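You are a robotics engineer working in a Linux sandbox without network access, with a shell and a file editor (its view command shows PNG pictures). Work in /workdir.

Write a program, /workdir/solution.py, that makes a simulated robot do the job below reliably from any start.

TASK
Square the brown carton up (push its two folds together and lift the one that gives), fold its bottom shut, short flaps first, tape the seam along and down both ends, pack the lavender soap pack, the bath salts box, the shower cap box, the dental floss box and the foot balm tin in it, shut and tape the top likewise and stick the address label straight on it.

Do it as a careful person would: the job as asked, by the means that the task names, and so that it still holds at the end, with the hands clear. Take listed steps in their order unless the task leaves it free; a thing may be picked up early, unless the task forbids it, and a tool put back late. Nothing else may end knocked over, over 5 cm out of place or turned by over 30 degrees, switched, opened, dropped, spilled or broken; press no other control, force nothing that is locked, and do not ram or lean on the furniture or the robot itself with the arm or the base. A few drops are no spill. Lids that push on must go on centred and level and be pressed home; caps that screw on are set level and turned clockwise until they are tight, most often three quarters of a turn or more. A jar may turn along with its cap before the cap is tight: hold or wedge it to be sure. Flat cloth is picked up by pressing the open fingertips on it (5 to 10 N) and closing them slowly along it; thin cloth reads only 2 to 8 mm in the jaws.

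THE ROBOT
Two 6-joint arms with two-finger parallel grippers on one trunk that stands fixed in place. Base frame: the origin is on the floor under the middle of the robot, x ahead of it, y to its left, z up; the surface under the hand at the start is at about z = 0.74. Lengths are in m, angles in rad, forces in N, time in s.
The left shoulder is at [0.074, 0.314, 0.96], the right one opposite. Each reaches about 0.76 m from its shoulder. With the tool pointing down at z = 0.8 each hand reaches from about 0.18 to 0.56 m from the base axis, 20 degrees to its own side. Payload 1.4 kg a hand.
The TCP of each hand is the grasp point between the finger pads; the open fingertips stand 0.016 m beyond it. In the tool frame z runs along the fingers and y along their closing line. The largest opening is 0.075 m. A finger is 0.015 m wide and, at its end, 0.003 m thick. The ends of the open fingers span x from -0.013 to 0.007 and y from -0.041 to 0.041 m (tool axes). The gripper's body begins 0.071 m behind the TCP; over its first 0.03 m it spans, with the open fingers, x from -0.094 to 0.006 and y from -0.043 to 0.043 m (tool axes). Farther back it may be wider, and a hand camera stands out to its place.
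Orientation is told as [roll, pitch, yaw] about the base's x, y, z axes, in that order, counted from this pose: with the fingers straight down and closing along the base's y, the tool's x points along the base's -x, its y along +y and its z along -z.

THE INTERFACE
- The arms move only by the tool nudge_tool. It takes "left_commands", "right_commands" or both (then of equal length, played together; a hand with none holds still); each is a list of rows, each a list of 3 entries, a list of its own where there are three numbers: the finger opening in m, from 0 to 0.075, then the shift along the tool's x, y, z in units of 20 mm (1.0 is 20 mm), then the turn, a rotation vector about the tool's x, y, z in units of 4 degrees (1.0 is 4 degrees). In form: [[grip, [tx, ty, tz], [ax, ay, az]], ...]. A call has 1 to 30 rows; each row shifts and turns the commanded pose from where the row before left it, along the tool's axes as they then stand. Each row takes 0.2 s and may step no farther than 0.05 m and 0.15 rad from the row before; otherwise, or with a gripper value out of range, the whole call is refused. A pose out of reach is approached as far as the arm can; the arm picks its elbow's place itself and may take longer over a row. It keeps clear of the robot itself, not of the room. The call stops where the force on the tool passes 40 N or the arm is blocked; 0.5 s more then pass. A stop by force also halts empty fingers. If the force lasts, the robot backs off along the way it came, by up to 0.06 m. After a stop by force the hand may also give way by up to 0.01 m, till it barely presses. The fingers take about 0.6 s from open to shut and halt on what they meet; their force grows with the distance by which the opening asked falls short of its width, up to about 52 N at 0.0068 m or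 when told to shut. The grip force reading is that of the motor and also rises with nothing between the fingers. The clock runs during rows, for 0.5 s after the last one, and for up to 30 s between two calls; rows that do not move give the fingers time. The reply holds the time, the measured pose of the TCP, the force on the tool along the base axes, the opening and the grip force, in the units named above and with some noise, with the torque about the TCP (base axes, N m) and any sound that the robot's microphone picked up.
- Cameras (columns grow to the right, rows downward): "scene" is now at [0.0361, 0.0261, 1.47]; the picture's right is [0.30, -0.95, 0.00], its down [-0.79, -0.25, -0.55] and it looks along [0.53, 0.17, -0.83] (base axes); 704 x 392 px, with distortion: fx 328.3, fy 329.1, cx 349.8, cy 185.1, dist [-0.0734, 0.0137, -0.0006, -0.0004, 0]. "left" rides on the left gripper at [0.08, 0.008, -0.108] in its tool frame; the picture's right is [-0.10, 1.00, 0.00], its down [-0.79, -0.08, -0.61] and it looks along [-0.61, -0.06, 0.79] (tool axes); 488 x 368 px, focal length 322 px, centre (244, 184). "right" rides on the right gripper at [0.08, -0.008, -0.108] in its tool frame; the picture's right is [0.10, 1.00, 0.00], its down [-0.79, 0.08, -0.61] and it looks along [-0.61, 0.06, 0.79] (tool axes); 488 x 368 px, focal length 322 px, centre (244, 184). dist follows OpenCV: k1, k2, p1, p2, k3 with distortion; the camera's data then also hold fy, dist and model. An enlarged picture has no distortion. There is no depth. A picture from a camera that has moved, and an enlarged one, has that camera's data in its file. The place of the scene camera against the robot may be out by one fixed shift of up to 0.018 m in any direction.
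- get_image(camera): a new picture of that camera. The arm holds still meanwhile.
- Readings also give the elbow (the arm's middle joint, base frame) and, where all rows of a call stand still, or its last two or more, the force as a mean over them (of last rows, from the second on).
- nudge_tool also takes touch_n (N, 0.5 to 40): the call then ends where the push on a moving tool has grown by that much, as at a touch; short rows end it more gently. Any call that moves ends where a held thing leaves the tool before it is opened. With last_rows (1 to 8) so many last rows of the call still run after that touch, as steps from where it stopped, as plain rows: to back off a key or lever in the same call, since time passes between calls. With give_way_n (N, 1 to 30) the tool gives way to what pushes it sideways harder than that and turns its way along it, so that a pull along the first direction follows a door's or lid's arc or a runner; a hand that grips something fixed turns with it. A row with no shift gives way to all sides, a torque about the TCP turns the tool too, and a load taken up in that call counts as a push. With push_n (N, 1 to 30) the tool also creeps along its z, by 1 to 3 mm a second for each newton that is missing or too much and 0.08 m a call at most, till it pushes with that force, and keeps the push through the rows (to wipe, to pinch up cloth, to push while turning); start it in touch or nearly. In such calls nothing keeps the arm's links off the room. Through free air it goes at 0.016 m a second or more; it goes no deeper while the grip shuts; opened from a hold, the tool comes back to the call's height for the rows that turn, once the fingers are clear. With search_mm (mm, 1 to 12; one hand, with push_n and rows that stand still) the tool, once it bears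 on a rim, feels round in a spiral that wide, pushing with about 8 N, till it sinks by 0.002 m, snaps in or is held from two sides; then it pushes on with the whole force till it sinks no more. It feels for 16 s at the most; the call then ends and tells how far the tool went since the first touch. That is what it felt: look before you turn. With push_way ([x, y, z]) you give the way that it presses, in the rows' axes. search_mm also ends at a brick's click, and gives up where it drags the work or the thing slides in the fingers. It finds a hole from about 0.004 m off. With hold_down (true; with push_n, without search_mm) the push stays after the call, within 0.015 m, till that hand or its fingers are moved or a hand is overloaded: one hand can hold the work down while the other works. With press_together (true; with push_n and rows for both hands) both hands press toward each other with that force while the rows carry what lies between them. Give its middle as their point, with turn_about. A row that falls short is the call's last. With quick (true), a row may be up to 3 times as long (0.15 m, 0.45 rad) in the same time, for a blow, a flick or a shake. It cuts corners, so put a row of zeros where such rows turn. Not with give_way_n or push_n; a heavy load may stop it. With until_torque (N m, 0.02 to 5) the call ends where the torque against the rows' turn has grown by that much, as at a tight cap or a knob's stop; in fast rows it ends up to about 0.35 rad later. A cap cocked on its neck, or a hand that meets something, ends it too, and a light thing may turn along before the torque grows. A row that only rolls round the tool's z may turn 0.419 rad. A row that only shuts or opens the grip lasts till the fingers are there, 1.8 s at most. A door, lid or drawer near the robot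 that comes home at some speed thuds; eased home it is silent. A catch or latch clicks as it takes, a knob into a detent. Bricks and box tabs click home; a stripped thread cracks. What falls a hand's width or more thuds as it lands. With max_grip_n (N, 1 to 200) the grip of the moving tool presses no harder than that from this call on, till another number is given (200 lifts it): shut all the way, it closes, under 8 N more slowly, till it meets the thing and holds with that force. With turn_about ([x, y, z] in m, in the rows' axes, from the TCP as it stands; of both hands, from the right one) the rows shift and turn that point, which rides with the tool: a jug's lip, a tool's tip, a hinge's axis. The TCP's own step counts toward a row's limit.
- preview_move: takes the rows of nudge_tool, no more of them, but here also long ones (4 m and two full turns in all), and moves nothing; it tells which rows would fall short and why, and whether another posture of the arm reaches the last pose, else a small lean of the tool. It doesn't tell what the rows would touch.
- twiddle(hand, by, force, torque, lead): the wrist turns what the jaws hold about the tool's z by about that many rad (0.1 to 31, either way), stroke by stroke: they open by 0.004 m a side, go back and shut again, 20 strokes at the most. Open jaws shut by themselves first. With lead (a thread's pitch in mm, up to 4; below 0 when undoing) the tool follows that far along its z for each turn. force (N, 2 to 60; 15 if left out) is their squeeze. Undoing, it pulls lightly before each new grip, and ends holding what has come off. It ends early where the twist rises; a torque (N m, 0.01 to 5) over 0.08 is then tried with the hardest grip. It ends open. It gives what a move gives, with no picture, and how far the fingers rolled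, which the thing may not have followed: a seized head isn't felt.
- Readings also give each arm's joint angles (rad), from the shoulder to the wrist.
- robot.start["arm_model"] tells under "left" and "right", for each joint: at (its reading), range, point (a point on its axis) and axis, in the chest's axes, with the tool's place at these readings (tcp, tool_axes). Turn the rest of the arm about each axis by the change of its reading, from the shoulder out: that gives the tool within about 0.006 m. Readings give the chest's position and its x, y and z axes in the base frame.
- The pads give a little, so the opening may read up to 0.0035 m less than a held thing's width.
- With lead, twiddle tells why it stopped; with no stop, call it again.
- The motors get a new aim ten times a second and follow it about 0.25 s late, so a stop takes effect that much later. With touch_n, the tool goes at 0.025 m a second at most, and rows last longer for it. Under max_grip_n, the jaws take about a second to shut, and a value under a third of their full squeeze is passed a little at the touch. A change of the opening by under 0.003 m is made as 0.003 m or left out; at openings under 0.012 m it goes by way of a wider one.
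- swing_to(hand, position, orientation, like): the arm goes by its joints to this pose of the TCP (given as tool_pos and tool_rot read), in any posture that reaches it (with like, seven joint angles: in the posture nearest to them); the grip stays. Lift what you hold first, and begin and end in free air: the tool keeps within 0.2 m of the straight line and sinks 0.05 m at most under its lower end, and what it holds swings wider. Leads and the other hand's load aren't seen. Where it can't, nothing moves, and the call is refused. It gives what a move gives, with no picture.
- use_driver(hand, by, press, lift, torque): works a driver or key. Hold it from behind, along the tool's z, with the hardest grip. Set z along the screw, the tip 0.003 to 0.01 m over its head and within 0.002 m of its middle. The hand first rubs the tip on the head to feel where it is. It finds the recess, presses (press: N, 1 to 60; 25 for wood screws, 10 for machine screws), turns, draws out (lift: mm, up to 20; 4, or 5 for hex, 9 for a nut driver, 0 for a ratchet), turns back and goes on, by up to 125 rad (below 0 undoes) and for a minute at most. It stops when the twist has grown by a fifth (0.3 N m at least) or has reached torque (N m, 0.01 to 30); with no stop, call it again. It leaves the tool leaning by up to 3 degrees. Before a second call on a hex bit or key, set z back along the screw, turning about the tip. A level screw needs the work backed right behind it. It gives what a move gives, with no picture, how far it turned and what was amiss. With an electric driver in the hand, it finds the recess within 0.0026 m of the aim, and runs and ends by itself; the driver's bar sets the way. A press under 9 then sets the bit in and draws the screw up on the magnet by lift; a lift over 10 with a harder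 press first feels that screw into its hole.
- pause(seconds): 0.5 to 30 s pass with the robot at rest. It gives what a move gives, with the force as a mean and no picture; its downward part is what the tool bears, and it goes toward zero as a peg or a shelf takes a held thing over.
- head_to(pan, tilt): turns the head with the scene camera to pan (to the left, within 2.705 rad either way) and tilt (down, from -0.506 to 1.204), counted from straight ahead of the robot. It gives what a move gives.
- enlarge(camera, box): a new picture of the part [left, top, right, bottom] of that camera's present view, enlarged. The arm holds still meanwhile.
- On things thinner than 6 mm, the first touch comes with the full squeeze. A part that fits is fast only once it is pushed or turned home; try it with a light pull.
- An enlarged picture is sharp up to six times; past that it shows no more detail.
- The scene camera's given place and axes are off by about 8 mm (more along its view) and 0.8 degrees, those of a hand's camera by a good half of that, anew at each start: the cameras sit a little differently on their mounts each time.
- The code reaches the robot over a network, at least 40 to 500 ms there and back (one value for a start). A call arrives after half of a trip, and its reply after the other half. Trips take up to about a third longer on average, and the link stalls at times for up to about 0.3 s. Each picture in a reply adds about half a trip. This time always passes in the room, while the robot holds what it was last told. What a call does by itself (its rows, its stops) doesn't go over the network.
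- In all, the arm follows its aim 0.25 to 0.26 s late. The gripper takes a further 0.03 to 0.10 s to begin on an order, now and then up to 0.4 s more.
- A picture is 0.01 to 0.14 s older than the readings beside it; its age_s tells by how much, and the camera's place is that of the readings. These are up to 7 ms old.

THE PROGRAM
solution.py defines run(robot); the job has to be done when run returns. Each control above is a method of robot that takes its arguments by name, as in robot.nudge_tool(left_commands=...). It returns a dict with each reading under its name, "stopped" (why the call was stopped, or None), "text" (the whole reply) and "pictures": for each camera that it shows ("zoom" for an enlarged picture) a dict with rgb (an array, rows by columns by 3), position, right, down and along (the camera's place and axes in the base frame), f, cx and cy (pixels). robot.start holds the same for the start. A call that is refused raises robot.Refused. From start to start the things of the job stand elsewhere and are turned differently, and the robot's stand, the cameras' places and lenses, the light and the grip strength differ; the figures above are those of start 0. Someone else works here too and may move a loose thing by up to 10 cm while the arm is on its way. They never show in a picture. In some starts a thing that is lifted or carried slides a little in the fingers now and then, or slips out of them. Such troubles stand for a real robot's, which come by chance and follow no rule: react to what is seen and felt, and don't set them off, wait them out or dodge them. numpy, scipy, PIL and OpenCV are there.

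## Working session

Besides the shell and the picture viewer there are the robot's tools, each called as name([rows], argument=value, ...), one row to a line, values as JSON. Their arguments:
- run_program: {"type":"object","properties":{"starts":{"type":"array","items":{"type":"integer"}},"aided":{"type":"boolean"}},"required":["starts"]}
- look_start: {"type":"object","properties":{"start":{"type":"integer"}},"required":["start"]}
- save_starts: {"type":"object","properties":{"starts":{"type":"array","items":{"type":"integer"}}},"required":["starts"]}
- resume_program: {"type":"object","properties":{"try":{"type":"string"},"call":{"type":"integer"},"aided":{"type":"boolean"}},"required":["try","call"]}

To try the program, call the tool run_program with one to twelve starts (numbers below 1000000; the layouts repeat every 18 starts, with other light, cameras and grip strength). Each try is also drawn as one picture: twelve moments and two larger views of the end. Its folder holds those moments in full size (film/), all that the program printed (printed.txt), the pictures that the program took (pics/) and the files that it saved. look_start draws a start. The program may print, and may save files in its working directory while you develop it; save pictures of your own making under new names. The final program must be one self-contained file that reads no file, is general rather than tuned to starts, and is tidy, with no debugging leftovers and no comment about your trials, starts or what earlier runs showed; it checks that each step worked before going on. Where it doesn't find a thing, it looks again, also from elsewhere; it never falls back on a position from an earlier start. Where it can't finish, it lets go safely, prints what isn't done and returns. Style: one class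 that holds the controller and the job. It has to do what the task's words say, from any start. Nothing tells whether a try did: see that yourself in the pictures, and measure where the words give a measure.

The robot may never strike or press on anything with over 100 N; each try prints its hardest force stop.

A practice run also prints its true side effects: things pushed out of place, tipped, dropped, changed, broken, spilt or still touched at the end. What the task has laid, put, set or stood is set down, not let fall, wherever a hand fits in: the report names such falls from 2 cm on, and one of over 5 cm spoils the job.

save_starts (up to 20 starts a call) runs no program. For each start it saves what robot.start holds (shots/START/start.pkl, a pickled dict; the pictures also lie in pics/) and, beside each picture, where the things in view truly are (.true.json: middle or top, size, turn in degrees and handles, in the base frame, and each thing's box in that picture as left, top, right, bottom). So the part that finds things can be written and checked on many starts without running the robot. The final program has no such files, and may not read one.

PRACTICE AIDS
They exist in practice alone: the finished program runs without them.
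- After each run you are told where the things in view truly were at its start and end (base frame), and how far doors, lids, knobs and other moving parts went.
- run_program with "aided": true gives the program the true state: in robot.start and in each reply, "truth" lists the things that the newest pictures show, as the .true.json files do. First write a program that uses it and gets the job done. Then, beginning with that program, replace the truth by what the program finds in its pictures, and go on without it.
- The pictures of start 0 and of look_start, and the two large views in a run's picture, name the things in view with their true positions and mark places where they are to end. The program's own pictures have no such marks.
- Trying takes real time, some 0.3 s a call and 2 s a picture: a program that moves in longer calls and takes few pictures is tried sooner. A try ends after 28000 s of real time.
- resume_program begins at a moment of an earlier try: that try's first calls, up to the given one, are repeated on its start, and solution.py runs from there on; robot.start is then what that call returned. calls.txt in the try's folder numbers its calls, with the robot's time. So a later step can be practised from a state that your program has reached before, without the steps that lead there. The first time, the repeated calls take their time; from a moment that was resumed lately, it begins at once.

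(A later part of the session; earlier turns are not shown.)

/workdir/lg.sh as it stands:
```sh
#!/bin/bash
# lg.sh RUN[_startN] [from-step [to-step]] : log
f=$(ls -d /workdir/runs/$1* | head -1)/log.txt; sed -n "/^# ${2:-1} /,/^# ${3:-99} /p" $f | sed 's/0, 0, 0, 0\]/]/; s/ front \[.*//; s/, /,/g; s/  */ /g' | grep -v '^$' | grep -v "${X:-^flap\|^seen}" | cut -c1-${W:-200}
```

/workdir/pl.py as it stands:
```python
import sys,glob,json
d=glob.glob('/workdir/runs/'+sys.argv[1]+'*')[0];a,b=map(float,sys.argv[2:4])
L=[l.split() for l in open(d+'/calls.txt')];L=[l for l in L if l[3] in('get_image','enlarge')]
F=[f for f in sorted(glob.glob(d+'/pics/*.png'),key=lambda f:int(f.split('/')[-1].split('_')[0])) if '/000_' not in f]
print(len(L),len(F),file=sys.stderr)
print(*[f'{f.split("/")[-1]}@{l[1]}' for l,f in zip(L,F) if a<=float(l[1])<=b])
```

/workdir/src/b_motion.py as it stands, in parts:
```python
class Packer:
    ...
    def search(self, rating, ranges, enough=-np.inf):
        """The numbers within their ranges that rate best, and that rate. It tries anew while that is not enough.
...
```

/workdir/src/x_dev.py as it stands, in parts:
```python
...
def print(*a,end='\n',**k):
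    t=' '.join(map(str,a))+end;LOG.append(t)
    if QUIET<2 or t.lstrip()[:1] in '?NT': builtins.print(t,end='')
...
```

View /workdir/v/c.png

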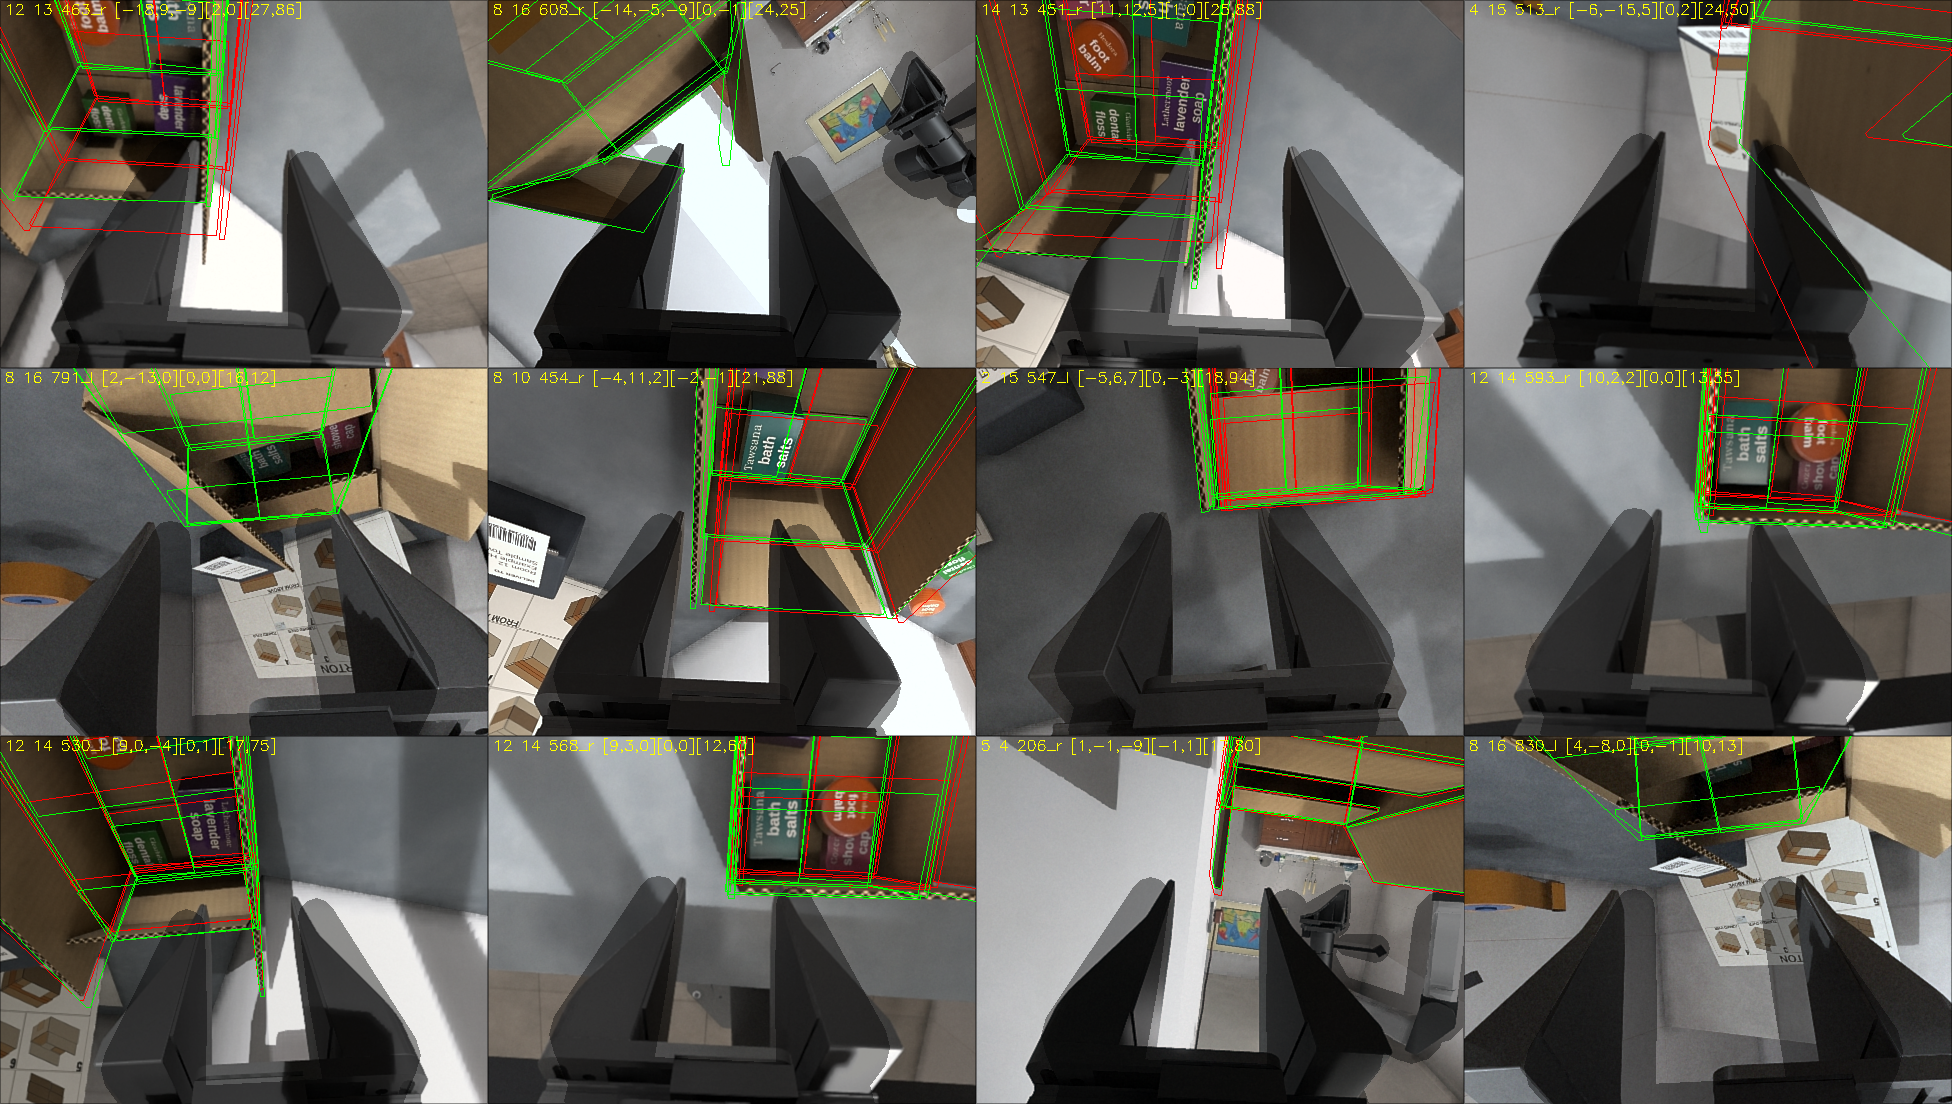

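```bash
cd /workdir && for i in 12 14; do W=170 X='^\[ \|^flap\|^found\|^!here\|^!there\|^!glance\|MOVED [lsdf]\|MOVED bath' ./lg.sh 099_start$i 8 14 | sed 's/^seen l.*w[0-9.]* r.*w[0-9.]* /seen /' | head -62; done
```

```text
# 8 packing the lavender soap pack t=617 cpu=66
!pack lavender soap pack [164.23 0.6 26.27 0.68 18. -7.55 -0. -0.04 -1.07 -0.9 ] [10]
down l[60,33,28]F[0,0,0]w49.9 r[297,226,252]F[0,0,0]w24.6 C[420,-132,792]y-147t90 RTF=5.4 
!in None 460 [42,32,28] ([49,33,13],-148.0,0)
# 9 packing the bath salts box t=649 cpu=67
!pack bath salts box [-24.11 0.6 39.58 0.05 15.99 -4.09 0. -0.03 0.12 0.78] [11]
down l[-60,33,31]F[0,0,1]w44.4 r[297,226,252]F[0,0,-1]w24.6 C[420,-132,792]y-147t90 
!in None 527 [-54,33,38] ([-59,33,18],-146.0,0)
# 10 packing the shower cap box t=675 cpu=68
!drag 1 [8,8] right 0 [ 0. -1. 12.14] [396,-67,338] [388,-96,-140] [0]
!survey [377,-71,792] [33,90] [0,4,6,4,90,90,90,90] [61]
!survey [391,-64,792] [-21,92] [0,4,3,4,90,90,90,90] [92]
seen C[366,-134,792]y160t90 RTF=4.8 
!drag 1 [8] left 0 [ 0.08 -1. 37.57] [430,-74,-134] [0]
!survey [394,-63,792] [-21,92] [0,4,3,4,90,90,90,90] [73]
!survey [433,-67,792] [-134,93] [0,4,3,4,90,90,90,90] [96]
seen C[374,-13,792]y47t90 
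!pack shower cap box [32.71 -0.6 38.23 0.33 15.42 7.86 -0. -0.05 -4.77 -0.59] [5]
down l[59,36,21]F[0,0,1]w43.9 r[383,109,252]F[0,0,-1]w23.5 C[374,-13,792]y47t90 
!in None 356 [61,35,22] ([70,37,10],49.0,0)
# 11 packing the dental floss box t=755 cpu=78
!pack dental floss box [18.99 -0.4 25.53 -0.35 18. 9.86 0.02 -0.03 0.44 0.49] [2]
down l[-71,40,23]F[0,0,1]w43.9 r[383,108,252]F[0,0,-1]w23.5 C[374,-13,792]y47t90 RTF=4.8 
!in None 247 [-73,40,20] ([-82,39,9],48.0,0)
# 12 packing the foot balm tin t=789 cpu=81
!pack foot balm tin [135.71 -0.25 3.21 -0.72 14.03 0.05 -0.04 -0.04 -0.08 1. ] [5]
MOVED brown carton [45,15,-3,-2,0] pack:2202
down l[7,47,42]F[0,-1,4]w49.9 r[383,108,252]F[0,0,-1]w23.5 C[419,1,792]y45t90 
MOVED brown carton [-2,5,0,2,0] pack:2206
!in None 329 [2,42,25] ([1,41,34],-129.0,0)
# 13 folding the short flaps of the top t=821 cpu=83
!drag 1 [8] right 0 [ 0. 1. 12.14] [432,-70,-94] [0]
!survey [447,-79,792] [-134,93] [0,4,3,4,90,90,90,90] [68]
!survey [434,-35,792] [-95,91] [-2,4,2,4,90,90,90,90] [86]
seen C[357,-26,792]y86t90 RTF=48.1 
!drag 1 [8] left 0 [ 0. -1. 12.14] [435,-35,-92] [0]
!survey [436,-34,792] [-95,91] [-2,4,2,4,90,90,90,90] [92]
!survey [429,-37,792] [-92,91] [-2,4,2,4,90,90,90,90] [94]
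seen C[351,-33,792]y89t90 RTF=48.1 
!survey [429,-37,792] [-92,91] [-2,4,2,4,90,90,90,90] [95]
MOVED brown carton [-1,24,-2,-2,-1] sweep:1544 fold_short_flaps:1554
[34,31] l[-82,-4,93]F[0,0,0]w61.4 r[87,-3,88]F[2,0,0]w62.6 C[349,-8,792]y87t90 LTF=5.5 RTF=52.8 
MOVED brown carton [1,24,0,-1,0] sweep:1544 fold_short_flaps:1554
[66,66] l[-61,-3,69]F[0,0,0]w61.4 r[67,-4,66]F[1,0,0]w62.6 C[350,16,792]y86t90 LTF=3.8 RTF=65 
MOVED brown carton [-1,10,0,-1,0] sweep:1544 fold_short_flaps:1554
[99,102] l[-54,-2,39]F[1,0,1]w61.4 r[60,-5,37]F[4,-2,4]w62.6 C[349,26,792]y85t90 RTF=80.2 
[130,102] l[-64,0,10]F[1,0,2]w61.4 r[64,-5,36]F[4,-5,20]w62.8 C[349,26,792]y85t90 LTF=9 
MOVED brown carton [1,16,0,0,0] sweep:1544 fold_short_flaps:1554
[138,138] l[-74,0,1]F[1,1,1]w61.4 r[91,-11,-6]F[1,-1,5]w62.6 C[350,42,792]y85t90 LTF=5.4 RTF=52.1 
held l[-74,0,1]F[1,1,1]w61.4 r[91,-11,-6]F[1,-1,5]w62.6 C[350,42,792]y85t90 LTF=5 RTF=51.2 
MOVED brown carton [-1,8,0,0,0] sweep:1544 fold_short_flaps:1568
!survey [421,-32,792] [-96,90] [0,84,2,84,90,90,90,90] [32]
seen C[349,50,792]y85t90 LTF=4.1 RTF=42.4 
?look again 0.020195217881040794
!survey [428,43,792] [-96,92] [-2,84,2,84,90,90,90,90] [97]
seen C[349,50,792]y85t90 LTF=4.1 RTF=42.4 
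# 14 folding the front flap of the top t=917 cpu=97
# 8 packing the lavender soap pack t=615 cpu=66
!pack lavender soap pack [-6.04 -0.6 19.34 -0.05 17.58 3.26 -0. -0.04 0.88 -0.92] [8]
~ [0,1,-3,1,0,1]MOVED brown carton [5,-6,-2,2,-1] pack:2202
down l[30,56,68]F[0,-3,9]w50.0 r[335,167,252]F[0,0,-1]w24.4 C[486,-178,792]y-146t89 RTF=10.3 
MOVED brown carton [3,-4,0,0,1] grip:734 release:1938 pack:2205
MOVED brown carton [-6,3,0,-2,0] pack:2206
!in None 374 [28,48,28] ([48,55,13],22.0,0)
# 9 packing the bath salts box t=647 cpu=68
!pack bath salts box [-132.79 0.57 -20. -4.57 17.86 -0.09 0.01 -0.04 -2.53 -0.83] [12]
down l[-41,27,31]F[0,-1,0]w44.4 r[335,166,252]F[0,0,-1]w24.4 C[483,-179,792]y-148t90 
!in None 582 [-45,33,38] ([-46,43,18],-154.0,0)
# 10 packing the shower cap box t=683 cpu=69
!drag 1 [8,8] right 2 [ 0. 1. 12.14] [433,-116,106] [397,-130,-148] [0]
!survey [445,-103,792] [32,90] [-1,4,1,18,90,90,90,90] [74]
!survey [438,-124,792] [105,92] [-1,4,0,18,90,90,90,90] [84]
seen C[511,-109,792]y-76t90 RTF=10.1 
!drag 1 [8] right 2 [ 0. -1. -0.57] [381,-140,209] [0]
!survey [439,-122,792] [106,92] [-1,4,0,18,90,90,90,90] [91]
!survey [385,-140,792] [-151,93] [-1,4,1,18,90,90,90,90] [80]
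seen C[346,-80,792]y28t90 
!pack shower cap box [10.62 -0.58 38.29 -0.39 17.06 8.53 -0.01 -0.03 2.85 -0.88] [4]
MOVED brown carton [25,-16,0,-2,2] pack:2202
down l[40,69,80]F[-4,-2,7]w44.0 r[252,183,252]F[0,0,-1]w23.7 C[371,-95,792]y25t90 
MOVED brown carton [-2,4,0,-3,0] pack:2206
!in None 449 [38,49,22] ([50,58,10],30.0,0)
# 11 packing the dental floss box t=760 cpu=78
!pack dental floss box [-46.45 0.05 32.78 -5.01 18. 9.62 0.01 -0.04 -1.69 0.54] [9]
down l[-71,40,23]F[0,0,1]w44.0 r[252,182,252]F[0,0,-1]w23.7 C[369,-91,792]y22t90 RTF=9.9 
MOVED brown carton [-4,6,0,3,0] pack:2206
!in None 307 [-79,35,20] ([-77,46,9],26.0,0)
# 12 packing the foot balm tin t=790 cpu=79
!pack foot balm tin [ 7.79 0.32 0.05 -0.01 18. 0.06 0. -0.03 2. 0.84] [9]
down l[-6,40,30]F[0,-1,2]w49.6 r[252,182,252]F[0,0,-1]w23.7 C[365,-85,792]y25t90 
!in None 282 [-3,31,25] ([-5,48,8],66.0,0)
# 13 folding the short flaps of the top t=819 cpu=80
!drag 1 [8] right 0 [ 0. 1. -0.57] [385,-141,-100] [0]
!survey [393,-151,792] [-152,93] [-1,4,1,18,90,90,90,90] [43]
!survey [387,-128,792] [-100,93] [-4,4,1,18,90,90,90,90] [88]
seen C[311,-123,792]y79t90 
!survey [387,-128,792] [-100,93] [-4,4,1,18,90,90,90,90] [88]
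MOVED brown carton [-3,7,-3,-2,-1] sweep:1544 fold_short_flaps:1554
[27,26] l[-89,1,96]F[-4,0,2]w60.7 r[91,-1,93]F[4,0,2]w61.4 C[308,-115,792]y77t90 LTF=21.7 RTF=28.3 
[56,56] l[-68,1,77]F[-3,0,3]w60.7 r[69,-1,77]F[3,0,3]w61.4 C[308,-115,792]y77t90 LTF=55 RTF=60.2 
[89,87] l[-54,-1,50]F[0,0,3]w60.7 r[54,-4,51]F[0,0,1]w61.4 C[308,-115,792]y77t90 
[118,114] l[-57,-1,21]F[1,0,3]w60.7 r[53,-3,23]F[-2,0,2]w61.4 C[308,-115,792]y77t90 LTF=118 RTF=117 
[138,131] l[-72,-2,0]F[2,0,2]w60.7 r[60,1,7]F[-3,-1,4]w61.4 C[308,-115,792]y77t90 LTF=134.1 RTF=139.3 
[138,132] l[-71,-2,0]F[1,0,2]w60.7 r[61,-2,6]F[-5,-1,5]w61.4 C[308,-115,792]y77t90 LTF=134.2 RTF=139.2 
[138,132] l[-71,-2,0]F[1,0,2]w60.7 r[61,-1,6]F[-5,-1,6]w61.4 C[308,-115,792]y77t90 LTF=134.3 RTF=139.2 
[138,132] l[-71,-2,0]F[1,0,2]w60.7 r[61,-2,5]F[-5,-1,7]w61.4 C[308,-115,792]y77t90 LTF=134.3 RTF=139.2 
[138,132] l[-71,-2,0]F[1,0,1]w60.7 r[61,-1,5]F[-5,-1,6]w61.4 C[308,-115,792]y77t90 LTF=134.3 RTF=139.2 
[138,132] l[-71,-2,0]F[1,0,1]w60.7 r[62,-2,6]F[-5,-1,6]w61.4 C[308,-115,792]y77t90 LTF=134.4 RTF=139.2 
held l[-71,-2,0]F[1,0,1]w60.7 r[62,-2,6]F[-5,-1,6]w61.4 C[308,-115,792]y77t90 LTF=134.4 RTF=139.2 
!survey [384,-123,792] [-102,92] [-2,84,1,84,90,90,90,90] [99]
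seen C[308,-115,792]y77t90 LTF=81.2 
# 14 folding the front flap of the top t=897 cpu=87
```

```bash
cd /workdir && python3 pl.py 099_start8 745 775; python3 pl.py 099_start14 615 647;python3 pl.py 099_start14 735 760; python3 pl.py 099_start12 789 821; grep -h '^down\|^!pack\|pack:220' runs/099_start{2,4,5,7,8,11,13}/log.txt | grep -v 'MOVED [lsdf]\|MOVED bath' | sed 's/ r\[.*w[0-9.]* C[^ ]*//; s/  */ /g; s/, /,/g' | cut -c1-110 | awk '/^!pack/{printf "\n"} {printf "%s ",$0}' | sed 's/!pack //; s/MOVED brown carton/M/g; s/ soap pack\| salts box\| cap box\| floss box\| balm tin//'; cat runs/099_start14/printed.txt | tail -5
```

```text
436_zoom.png@773.5 438_zoom.png@774.7
352_zoom.png@615.5 354_left.png@619.5 365_zoom.png@646.1
419_zoom.png@759.7
447_zoom.png@790.0 449_left.png@795.3 460_zoom.png@820.0

lavender [-24.83 0.43 39.69 1.21 18. 5.81 0. -0.01 -1.16 -0.64] [9] 
lavender [25.44 0.6 27.63 0.79 18. -6.5 -0. -0.04 -3.4 -0.67] [10] down l[61,30,27]F[0,-1,0]w49.6 RTF=5.3  
bath [-172.95 0.59 -17.65 -4.8 18. 0.88 0.02 -0.02 0. -0.42] [12] down l[-41,26,28]F[0,0,0]w44.5  
shower [-170.67 -0.6 38.64 -0.26 13.61 9.56 -0.01 0. -0.27 -1. ] [2] down l[59,38,22]F[0,0,1]w44.4  
dental [-82.45 0.4 42. -0.93 18. -7.17 0.07 -0. -2.46 0.35] [-19] 
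dental [-29.22 0.11 35.66 -2.85 17.88 1.34 0.01 0. 0.07 0.74] [2] down l[-71,37,14]F[0,0,1]w44.2 RTF=5.2  
foot [146.92 0.56 0.92 -0.14 14.74 -0.23 0.06 -0.04 -0.25 0.63] [6] down l[-4,34,18]F[0,0,0]w49.7 RTF=5.2  
lavender [133.53 0.42 31.52 -0.11 17.85 -0.55 0. -0.03 2.66 -0.65] [10] down l[58,36,32]F[0,-1,2]w49.9  
bath [ 1.83 0.58 40.61 -2.25 17.56 -3.85 -0. -0.04 4.14 0.49] [11] down l[-62,33,33]F[0,0,0]w44.5  
shower [-5.22 -0.6 18.67 0.72 15.36 -9.36 -0. -0.04 2.76 -0.54] [3] down l[57,41,23]F[0,1,0]w43.9  
dental [25.49 -0.52 25.54 0.11 17.4 10. 0.01 -0.05 -0.19 0.13] [2] down l[-70,40,21]F[0,-1,2]w43.9 RTF=7.2  
foot [ 58.99 -0.6 -10.1 8. 15.02 10. -0.01 -0.04 4.97 0.52] [6] down l[0,39,26]F[0,0,0]w50.0  
lavender [-7.91 0.27 26.68 -0.17 17.35 -2.29 -0. -0.03 -1.02 -0.28] [9] down l[54,28,19]F[0,0,0]w49.8 RTF=6.6  
bath [152.54 0.6 38.36 0.05 16.81 -3.08 -0. -0.04 -2.95 0.43] [11] down l[-60,29,29]F[0,0,1]w44.4  
shower [-16.41 0.6 -14.78 2.39 16.63 0.72 -0.06 -0.03 1.17 0.79] [-21] 
shower [43.11 -0.6 39.92 -1.46 16.14 9.36 -0.01 -0.02 -1.55 -0.83] [5] down l[56,37,22]F[-1,0,0]w44.0  
dental [158.32 0.53 42. 0.03 17.74 -7.06 0.01 -0.03 1.32 0.86] [0] down l[-72,39,19]F[0,0,1]w44.2 RTF=5  
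foot [180. 0.42 3.64 -0.66 12.97 -0.36 0. -0.04 0.4 0.76] [3] down l[-3,36,20]F[0,0,0]w49.4  
lavender [69.49 0.54 28.71 0.7 17.93 -4.79 0. -0.04 -0.09 -0.62] [10] down l[61,32,23]F[0,0,-1]w49.8 RTF=6.8  
bath [ 96.13 0.6 -10.6 -4.99 17.56 7.14 0.01 0. 3.34 -0.08] [11] down l[-39,28,31]F[-1,1,-1]w44.3  
shower [-158.29 -0.6 39.59 0.54 14. 10. -0.01 -0.02 0.84 -0.31] [2] down l[57,38,23]F[0,0,2]w44.1  
dental [48.47 0.6 27.65 -0.33 17.45 7.51 0.02 -0.01 -1.12 0.72] [2] down l[-71,38,17]F[0,0,1]w44.1  
foot [-55.02 0.43 1.63 -0.38 13.91 -0.11 -0.01 -0.03 1.47 0.81] [5] down l[-4,37,19]F[0,0,1]w49.9  
lavender [99.06 -0.53 18.59 -0.14 16.48 1.55 0. -0.04 2.99 -0.35] [9] M [3,-12,0,-1,-6] pack:2202 down l[36,60,71]F[1,-3,10]w49.7  M [2,-7,-1,2,6] grip:734 release:1938 pack:2205 M [-6,3,0,-2,0] pack:2206 
bath [ 5.57 0.53 -16.69 -3.47 18. 2.01 0.02 -0.03 -0.41 -0.21] [12] down l[-41,29,33]F[1,-1,1]w44.4  
shower [28.51 -0.6 40.45 0.24 18. 9.78 -0.01 -0.04 1.14 -0.05] [5] down l[60,38,25]F[0,0,1]w44.1  
dental [-22.5 0.35 41.96 -3.65 17.97 0.08 0.01 -0.02 0.7 0.8 ] [10] down l[-74,39,18]F[0,0,1]w44.1 RTF=6.9  
foot [145.38 0.53 -15.82 5.78 17.1 10. 0.02 -0.03 3.38 0.8 ] [3] down l[-4,37,26]F[0,0,1]w49.7 RTF=5.9  
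lavender [-158.17 0.6 -10.92 6.49 18. -5.58 -0.01 -0.02 -2.77 0.95] [10] 
lavender [ 8.12 0.49 21.56 -0.31 18. -9.65 -0. -0.03 -3.21 -0.46] [8] M [-4,-2,0,1,0] pack:2202 down l[60,32,29]F[0,0,0]w49.9 RTF=5.8  
bath [-62.32 0.6 41.04 -0.31 16.99 -4.94 -0. -0.03 -0.41 0.76] [11] down l[-61,29,30]F[0,0,0]w45.0  
shower [-81.12 0.6 -20. 4.53 18. -6.79 -0.02 -0.03 -5.73 0.97] [-14] 
shower [-61.26 -0.6 18.52 -0.97 14.65 -8.86 -0.02 -0.04 -0.14 -0.94] [2] down l[55,40,22]F[0,0,2]w44.2  
dental [12.49 -0.05 21.89 0.18 15.03 10. 0.06 -0.03 1.27 0.53] [-4] 
dental [-41.1 0.15 21.91 0.18 15.75 9.99 0.03 -0.02 1.32 0.3 ] [-4] 
dental [ 0.36 -0.23 21.91 0.11 15.74 10. 0.07 -0.04 -0.52 0.57] [-4] 
dental [36.67 0.28 21.95 0.16 15.58 10. 0.04 -0.05 1.12 0.95] [-4] 
lavender [17.61 -0.6 12.54 -0.78 18. -2.77 0. -0.04 4.13 -0.67] [8] M [5,-16,2,-5,-6] pack:2202 down l[35,60,73]F[1,-2,10]w49.9 RTF=6.7  M [-2,-5,-2,1,6] grip:734 release:1938 pack:2205 M [-6,4,-1,-2,0] pack:2206 
bath [-15.23 0.59 40.16 -0.18 16.84 -4.7 0. -0.05 1.45 0.35] [11] down l[-64,35,36]F[0,0,1]w44.5  M [1,5,0,2,0] pack:2206 
shower [-130.84 -0.6 38.8 -0.39 15.83 8.6 -0.01 -0.05 -0.03 -0.88] [5] 
dental [-70.09 -0.4 25.98 -0.87 18. 10. 0.01 -0.02 2.6 0.57] [2] 
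dental [-63.06 -0.46 39.58 -6.54 18. 2.14 0.01 -0.04 0.83 0.2 ] [6] down l[-72,41,21]F[0,0,1]w44.2 RTF=4.4  
foot [-83.03 0.6 0.62 0.11 18. -0.02 0.01 -0.03 -0.73 0.75] [9] down l[-5,34,20]F[0,-1,1]w49.7  ? step 16 the tape does not cover the seam tape:2082
? step 16 the tape does not cover the seam tape:2082
The carton is packed, taped and labelled.144 144
122 122
122 122
105 105
```

```bash
cd /workdir && W=900 X='^seen\|^flap\|^found\|^!here\|^!there\|MOVED [lsdf]\|MOVED bath' ./lg.sh 099_start14 16 17 | sed 's/ t [-0-9]* [-0-9]* [-0-9]*//g; s/\[ /[/g; s/ \]/]/g' | head -24; python3 pl.py 099_start14 1090 1500
```

```text
# 16 taping the top t=1025 cpu=111
!drag 1 [8] left 0 [0.08 1. 63.] [430,-213,132] [0]
!survey [388,-54,792] [73,90] [41,84,41,84,90,90,90,90] [54]
!glance left [8,4,0] [54]
!survey [420,-216,792] [130,89] [40,84,40,84,90,90,90,90] [89]
!survey [425,-219,792] [130,89] [40,84,40,84,90,90,90,90] [76]
!glance left [-5,-2,0] [76]
!survey [419,-217,792] [131,89] [90,84,90,84,90,90,90,90] [73]
shut l[87,-15,46]F[3,-2,19]w35.9 r[-294,234,28]F[0,0,0]w21.8 BTF=27.1 C[476,-176,792]y-50t90 
[136 0 -52][127 -2 -50][126 1 -50][125 1 -49][123 3 -49][121 1 -49][121 -1 -43][122 -2 -35][122 -2 -28][123 0 -22][125 0 -17][124 1 -12][123 -2 -8][124 -1 -5][122 0 2][116 2 7][92 0 13][88 0 12][88 0 12][88 0 11][88 0 11][85 1 11][74 2 11][59 2 11]hold l[37,-53,62]F[1,0,12]w39.6 r[-82,-26,242]F[-1,-1,5]w21.8 BTF=27.1 C[476,-176,792]y-50t90 
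[37 -1 11][24 -2 11][13 -1 11][-1 -2 10][-9 -1 10][-21 -1 10][-30 0 9][-44 0 9][-57 -1 9][-67 -2 8][-80 -2 8][-86 0 8][-90 0 8][-95 1 8][-99 2 8][-102 2 8][-109 1 8][-111 0 8][-122 2 2][-126 2 -3][-127 0 -8][-128 -3 -11][-128 -1 -14][-126 1 -15][-124 0 -16][-126 3 -29][-126 1 -44][-126 0 -56 rip][-126 0 -56][-125 0 -55 snap][-126 0 -58][-126 1 -58][-127 -2 -58][-129 -1 -59][-137 -4 -61][-151 2 -57]cut l[37,-52,62]F[1,0,12]w39.6 r[242,-27,253]F[1,1,-1]w21.8 BTF=27 C[476,-176,792]y-50t90 
MOVED brown carton [11,-32,-1,-9,0] travel:886 lay:1944 tape:2079
!survey [425,-237,792] [121,89] [90,84,90,84,90,90,90,90] [80]
!taped [10,10,10,10,10,10,10,10,6,5,7,5,8,9,10,11,11,11,11,11,10]
? step 16 the tape does not cover the seam tape:2082
!survey [425,-237,792] [121,89] [89,84,90,84,90,90,90,90] [81]
!survey [429,-236,792] [122,89] [89,84,90,84,90,90,90,90] [41]
!glance left [-2,-4,0] [41]
!survey [423,-237,792] [122,89] [90,84,90,84,90,90,90,90] [87]
shut l[99,-11,45]F[7,-1,21]w33.7 r[-307,184,29]F[0,1,-1]w21.8 BTF=20.9 C[487,-206,792]y-59t90 
[139 0 -51][127 -1 -51][126 1 -50][125 1 -49][124 1 -49][122 1 -49][121 0 -45][122 0 -36][122 -1 -27][123 -2 -23][125 -1 -15][124 0 -13][124 0 -9][121 1 0][115 2 4][95 -1 9][91 -1 8][91 0 8][91 0 8][91 0 8][87 0 7][66 -1 7][48 -1 7][31 0 7]~ [0,1,-4,1,0,0]~~ [0,1,-3,1,0,0]hold l[82,-49,61]F[1,1,12]w39.2 r[-20,-26,239]F[-1,-1,5]w21.8 BTF=20.9 C[487,-206,792]y-59t90 
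[20 -1 7][12 -1 7][0 -1 7][-12 -1 7][-21 1 6][-34 0 6][-47 -2 6][-57 -1 6][-67 -1 5][-80 0 5][-85 1 5][-90 2 6][-95 1 6][-99 1 6][-104 1 6][-108 1 6][-117 2 0][-123 3 -4][-125 2 -8][-123 -2 -13][-122 -3 -14][-122 -2 -16][-122 0 -18][-123 2 -31][-122 1 -44][-122 0 -56][-123 1 -56 rip][-123 1 -56][-123 1 -55 snap][-123 1 -56][-123 -2 -59][-125 -1 -60][-127 0 -60][-136 -1 -59][-149 -1 -57]cut l[82,-50,60]F[1,1,12]w38.9 r[239,-25,253]F[0,1,0]w21.8 BTF=20.9 C[487,-206,792]y-59t90 
MOVED brown carton [2,-12,0,-5,0] travel:886 lay:1944 tape:2079
!survey [424,-244,792] [116,89] [90,84,90,84,90,90,90,90] [84]
639_zoom.png@1189.1 640_zoom.png@1189.4 641_zoom.png@1189.6 644_zoom.png@1192.1 646_right.png@1197.2 651_left.png@1207.3 654_zoom.png@1212.4 655_left.png@1212.7 735_zoom.png@1333.6 736_zoom.png@1333.9 737_zoom.png@1334.1 740_zoom.png@1336.6 751_zoom.png@1372.0 753_right.png@1377.3 758_left.png@1388.0 761_zoom.png@1393.1 762_left.png@1393.4122 122
```

View /workdir/v/b.png

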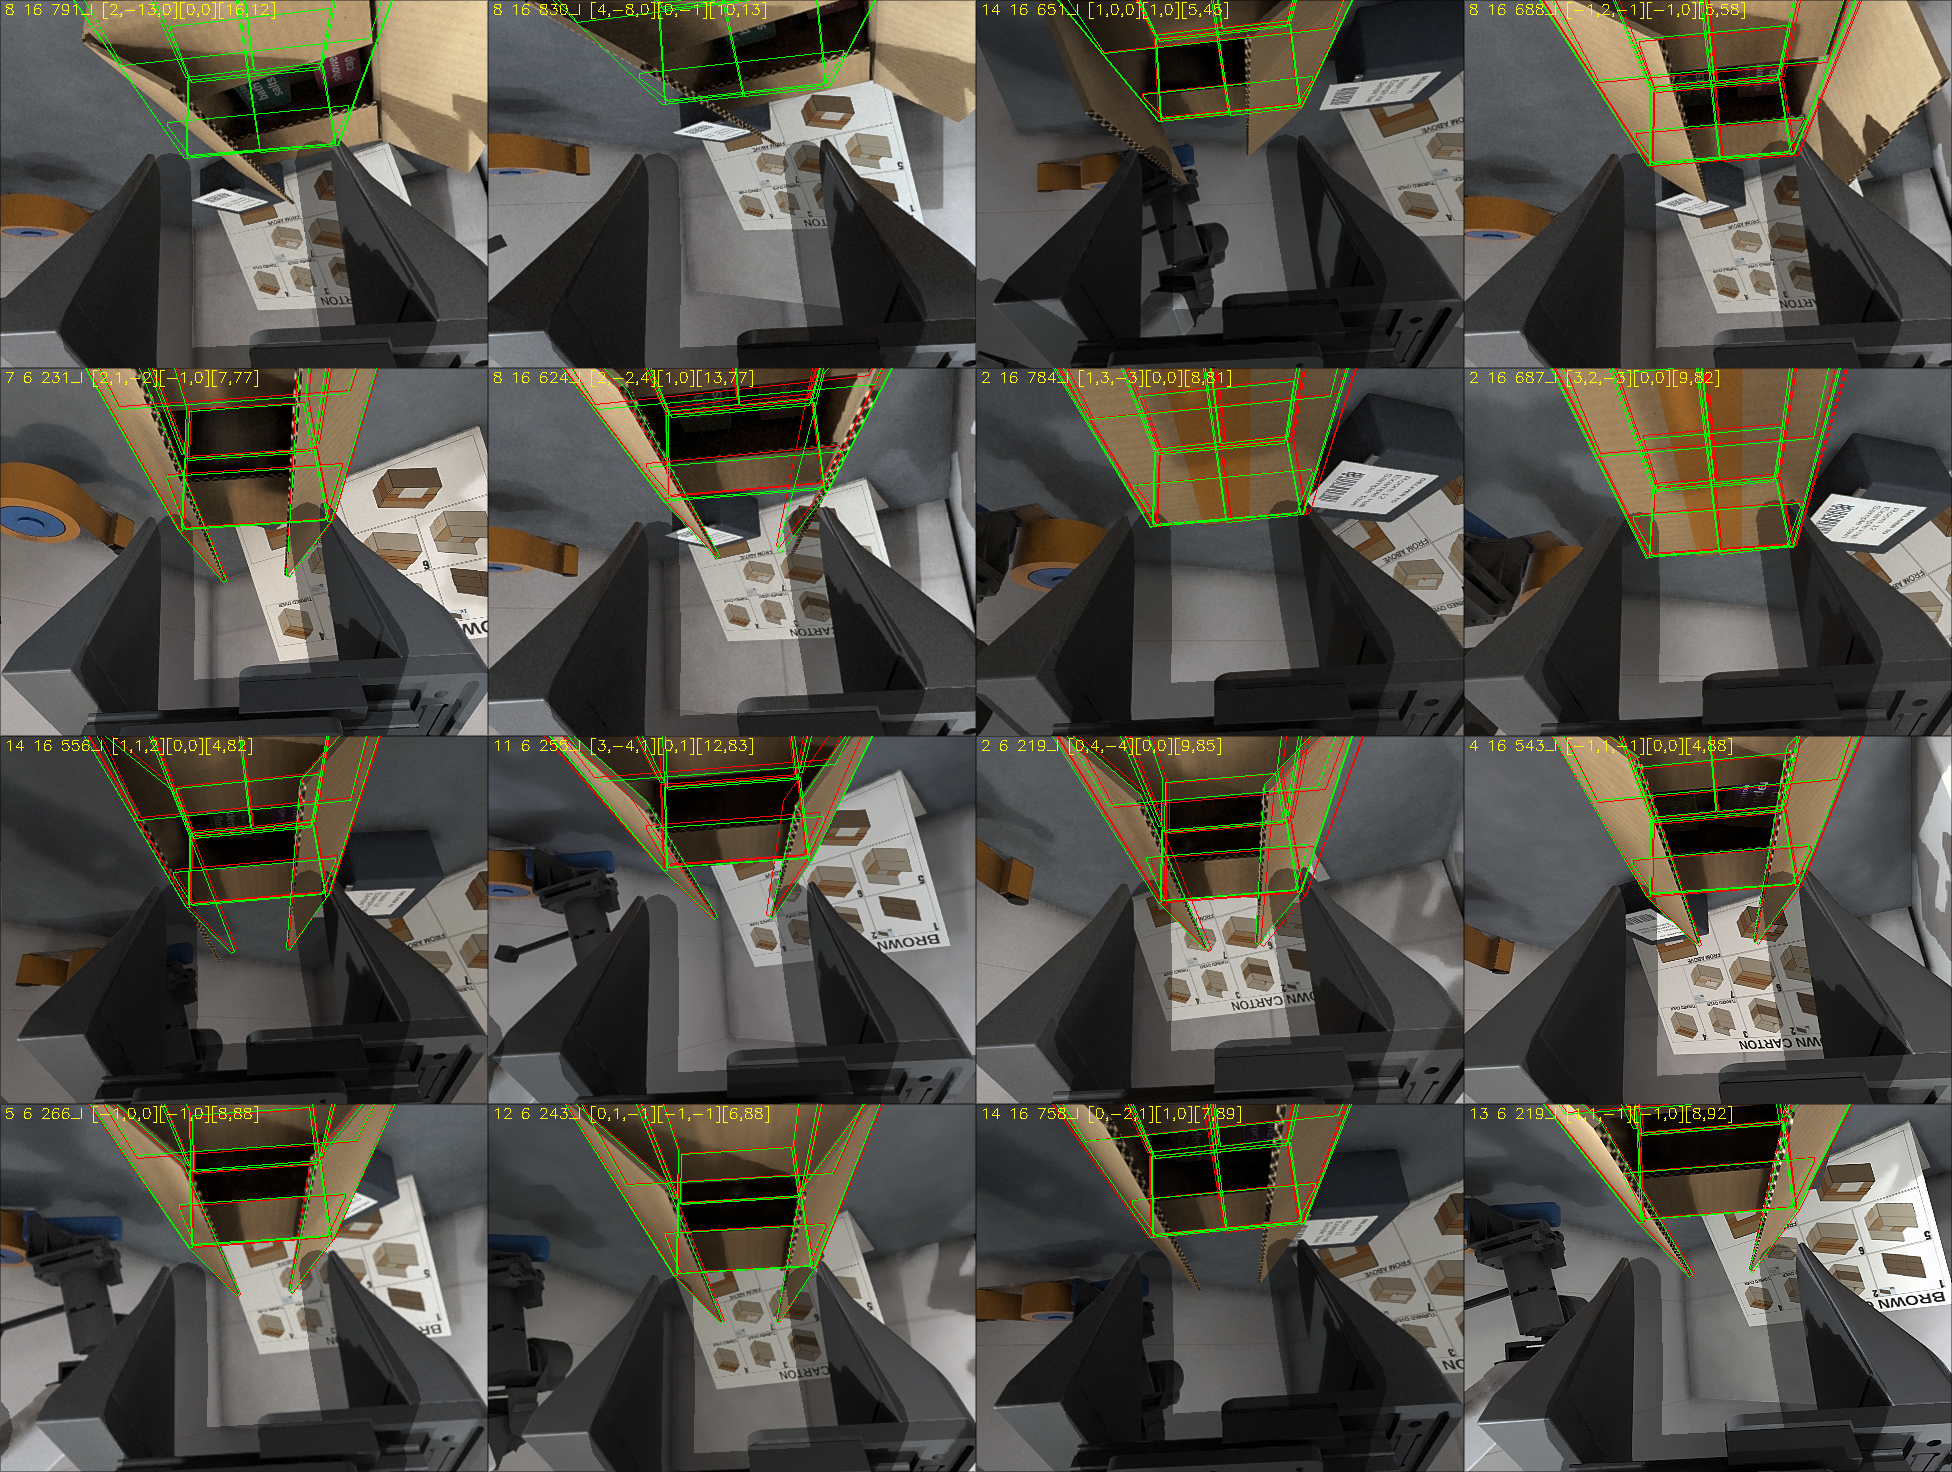

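```bash
cd /workdir && grep -h '^shut l.*w3' runs/09[89]*/log.txt | cut -c1-38 | tr '\n' ' '; grep -h -B6 '^shut l.*w3' runs/099_start14/log.txt | cut -c1-150 | head -20; grep -h '^flap.*TF=[5-9]\|^flap.*BF=[5-9]' runs/099_start{4,8,14}/log.txt | sed 's/.*w[0-9.]* //' | grep '[FB][BT]F=[5-9]' | cut -c1-70
```

```text
shut l[82,3,49]F[1,0,17]w34.7 r[-196,3 shut l[-85,-3,49]F[-1,0,17]w35.0 r[204 shut l[77,2,46]F[5,0,20]w34.6 r[-237,3 shut l[-60,-1,47]F[-2,0,18]w35.0 r[264 shut l[-87,1,50]F[-1,0,17]w33.9 r[169, shut l[78,0,50]F[1,0,17]w34.7 r[-201,3 shut l[75,0,50]F[3,0,19]w33.8 r[-244,3 shut l[84,2,51]F[1,0,18]w35.0 r[-124,3 shut l[60,-2,49]F[2,1,18]w34.3 r[-225, shut l[-73,1,48]F[-1,0,18]w34.8 r[296, shut l[86,-2,48]F[2,0,17]w34.4 r[-217, shut l[87,-15,46]F[3,-2,19]w35.9 r[-29 shut l[99,-11,45]F[7,-1,21]w33.7 r[-30 shut l[63,2,46]F[4,0,19]w34.4 r[-302,2 shut l[89,3,45]F[3,0,17]w34.1 r[-44,41 shut l[-65,-6,45]F[-2,-1,17]w35.0 r[23 shut l[-89,-9,44]F[-3,-1,18]w34.1 r[87 shut l[-77,-8,44]F[-4,-1,19]w35.1 r[85 shut l[56,-4,48]F[2,0,17]w34.4 r[-247, shut l[77,-2,47]F[1,0,17]w34.7 r[-165, shut l[88,-3,48]F[1,0,17]w34.2 r[-175, shut l[-86,2,45]F[-3,0,18]w34.1 r[207, shut l[51,2,49]F[2,0,17]w34.7 r[-137,3 shut l[79,3,48]F[1,0,17]w34.3 r[-257,2 shut l[-147,712,182]F[0,0,-2]w39.8 r[- shut l[82,-1,51]F[1,0,17]w34.3 r[-203, shut l[-66,-16,47]F[-4,-2,20]w35.7 r[2 shut l[-98,-6,47]F[-4,-1,21]w33.9 r[26 shut l[-109,14,39]F[-4,2,22]w33.9 r[26 shut l[-93,-6,35]F[-8,-1,23]w36.0 r[26 seen l[507,-399,133]F[0,0,-1]w23.7 r[30,293,137]F[0,0,3]w23.7 BBF=42.2 C[486,-143,866]y144t90 FBF=42.5 LBF=94.5 RBF=93.6 
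!here [ 85.13   86.998   0.05   86.992  34.748  38.     -0.08   36.545  -0.041 -56.181  51.295 104.246] [13]
found gun r [426, -635, -129] [10, 3, 1] 29
!survey [447, -197, 866] [146, 87] [42, 93, 41, 93, 0, 0, 0, 0] [96] front [493, -136, 866]
!glance left [-6, -3, 0] [96]
!survey [441, -195, 866] [146, 87] [90, 93, 90, 93, 0, 0, 0, 0] [102] front [488, -134, 866]
shut l[86,-2,48]F[2,0,17]w34.4 r[-217,338,-47]F[0,1,-1]w21.8 C[487,-141,866]y144t90 LBF=94.5 RBF=93.6 
--
!here [ 91.795  88.298   0.048  88.259  33.923  38.     -0.072  27.956  -0.036 -50.651  53.786  89.277] [11]
found gun r [425, -633, -130] [8, 5, 0] 29
!survey [425, -219, 792] [130, 89] [40, 84, 40, 84, 90, 90, 90, 90] [76] front [484, -170, 792]
!glance left [-5, -2, 0] [76]
MOVED shower cap box [-2, -5, -1, 1, -1] press_shut:2055 tape:2073
!survey [419, -217, 792] [131, 89] [90, 84, 90, 84, 90, 90, 90, 90] [73] front [478, -168, 792]
shut l[87,-15,46]F[3,-2,19]w35.9 r[-294,234,28]F[0,0,0]w21.8 BTF=27.1 C[476,-176,792]y-50t90 
--
seen l[653,-187,208]F[0,0,-1]w62.5 r[-64,246,208]F[0,0,-1]w74.7 BTF=20.9 C[489,-207,792]y-60t90 FTF=52.9 LTF=87 
!here [ 94.676  93.796   0.033  75.941  32.793  33.923  -0.077  43.976  -0.08  -50.519  55.    127.442] [10]
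found gun r [423, -634, -130] [9, 4, 1] 26
!survey [429, -236, 792] [122, 89] [89, 84, 90, 84, 90, 90, 90, 90] [41] front [495, -197, 792]
BBF=-37.7 C[519,-88,866]y86t90 FBF=76 LBF=94.6 RBF=93.2 
BBF=78.9 C[514,-95,866]y104t90 FBF=43 LBF=94.6 RBF=93.1 
C[545,-60,792]y-31t90 FTF=74.8 
BTF=76.3 C[556,-31,792]y-27t90 FTF=40.7 
BBF=-42.5 C[355,-99,867]y-80t90 FBF=75.9 
BBF=76.1 C[452,-65,866]y-121t90 FBF=39.6 
C[527,40,792]y-18t90 FTF=76.3 
BTF=50.9 C[590,-50,795]y-112t75 FTF=39.9 RTF=86.8 
BBF=-52.2 C[454,-67,858]y-148t64 FBF=6.8 LBF=-6 
BBF=-38.5 C[528,-119,866]y79t90 FBF=76.9 LBF=94.7 RBF=93.8 
BBF=79.2 C[542,-89,866]y108t90 FBF=42.5 LBF=94.6 RBF=93.7 
C[417,-183,792]y-104t90 FTF=78.7 
BTF=50.4 C[481,-106,793]y-115t74 FTF=40.8 RTF=86.7 
```

```bash
cd /workdir && cat > cr1.py <<'EOF'
import glob,re
for d in sorted(glob.glob('runs/09[89]_*')):
    L=open(d+'/log.txt').read().split('\n');step=0
    for n,l in enumerate(L):
        if l.startswith('# '): step=int(l.split()[1])
        if l.startswith('!here'): here=l
        if l.startswith('!glance'): g=l
        if step in(5,15) and l.startswith('flap') and L[n-1].startswith('flap'):
            h=g.split()[1][0];m=re.search(h+r'(\[\S*)',l).group(1);m0=re.search(h+r'(\[\S*?\])',L[n-1]).group(1)
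            print(d[14:].ljust(3),step,h,re.sub(' +',' ',here[6:]),m0,m,re.search(r'B[BT]F=\S*',l).group(0),re.search(r'C\[\S*',l).group(0))
EOF
python3 cr1.py
```

```text
0   5 l [-0.085 -0.547 67.645 79.866] [5] [88,104,89] [89,33,55]F[0,1,8]w2.5 BBF=80.9 C[529,39,866]y111t90
12  5 r [-0.085 -0.657 63. 76.631] [2] [88,106,86] [90,29,57]F[1,0,8]w2.5 BBF=77.1 C[396,6,866]y-116t90
13  5 l [-0.085 -0.385 63. 78.482] [1] [90,108,85] [90,33,56]F[-1,1,7]w2.6 BBF=78.7 C[524,-108,866]y116t90
2   5 l [-0.085 -0.673 61.831 77.869] [-2] [85,113,82] [85,28,58]F[0,0,8]w2.7 BBF=76.6 C[414,-20,866]y96t90
2   15 l [ 0.085 -0.644 -25.823 75.098] [4] [-84,76,94] [-86,23,56]F[-4,-6,9]w2.6 BTF=75.3 C[329,-30,792]y77t90
4   15 l [-0.085 -0.978 63. 76.461] [-1] [84,77,101] [88,29,56]F[0,0,8]w2.7 BTF=76.3 C[556,-31,792]y-27t90
5   5 l [-0.085 -0.228 63. 78.472] [2] [89,106,84] [90,32,52]F[1,1,4]w2.8 BBF=79.2 C[528,-41,866]y111t90
5   15 l [ 0.085 0.577 63. 75.638] [0] [-84,78,99] [-86,27,59]F[0,-1,7]w2.8 BTF=74.9 C[518,-169,792]y178t90
7   5 l [-0.085 -0.317 63. 77.783] [0] [87,110,86] [89,32,55]F[0,1,6]w2.7 BBF=78.1 C[509,-100,866]y100t90
8   5 r [-0.085 -0.416 63. 76.413] [1] [87,100,88] [89,30,59]F[1,-1,8]w2.4 BBF=76.1 C[452,-65,866]y-121t90
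```

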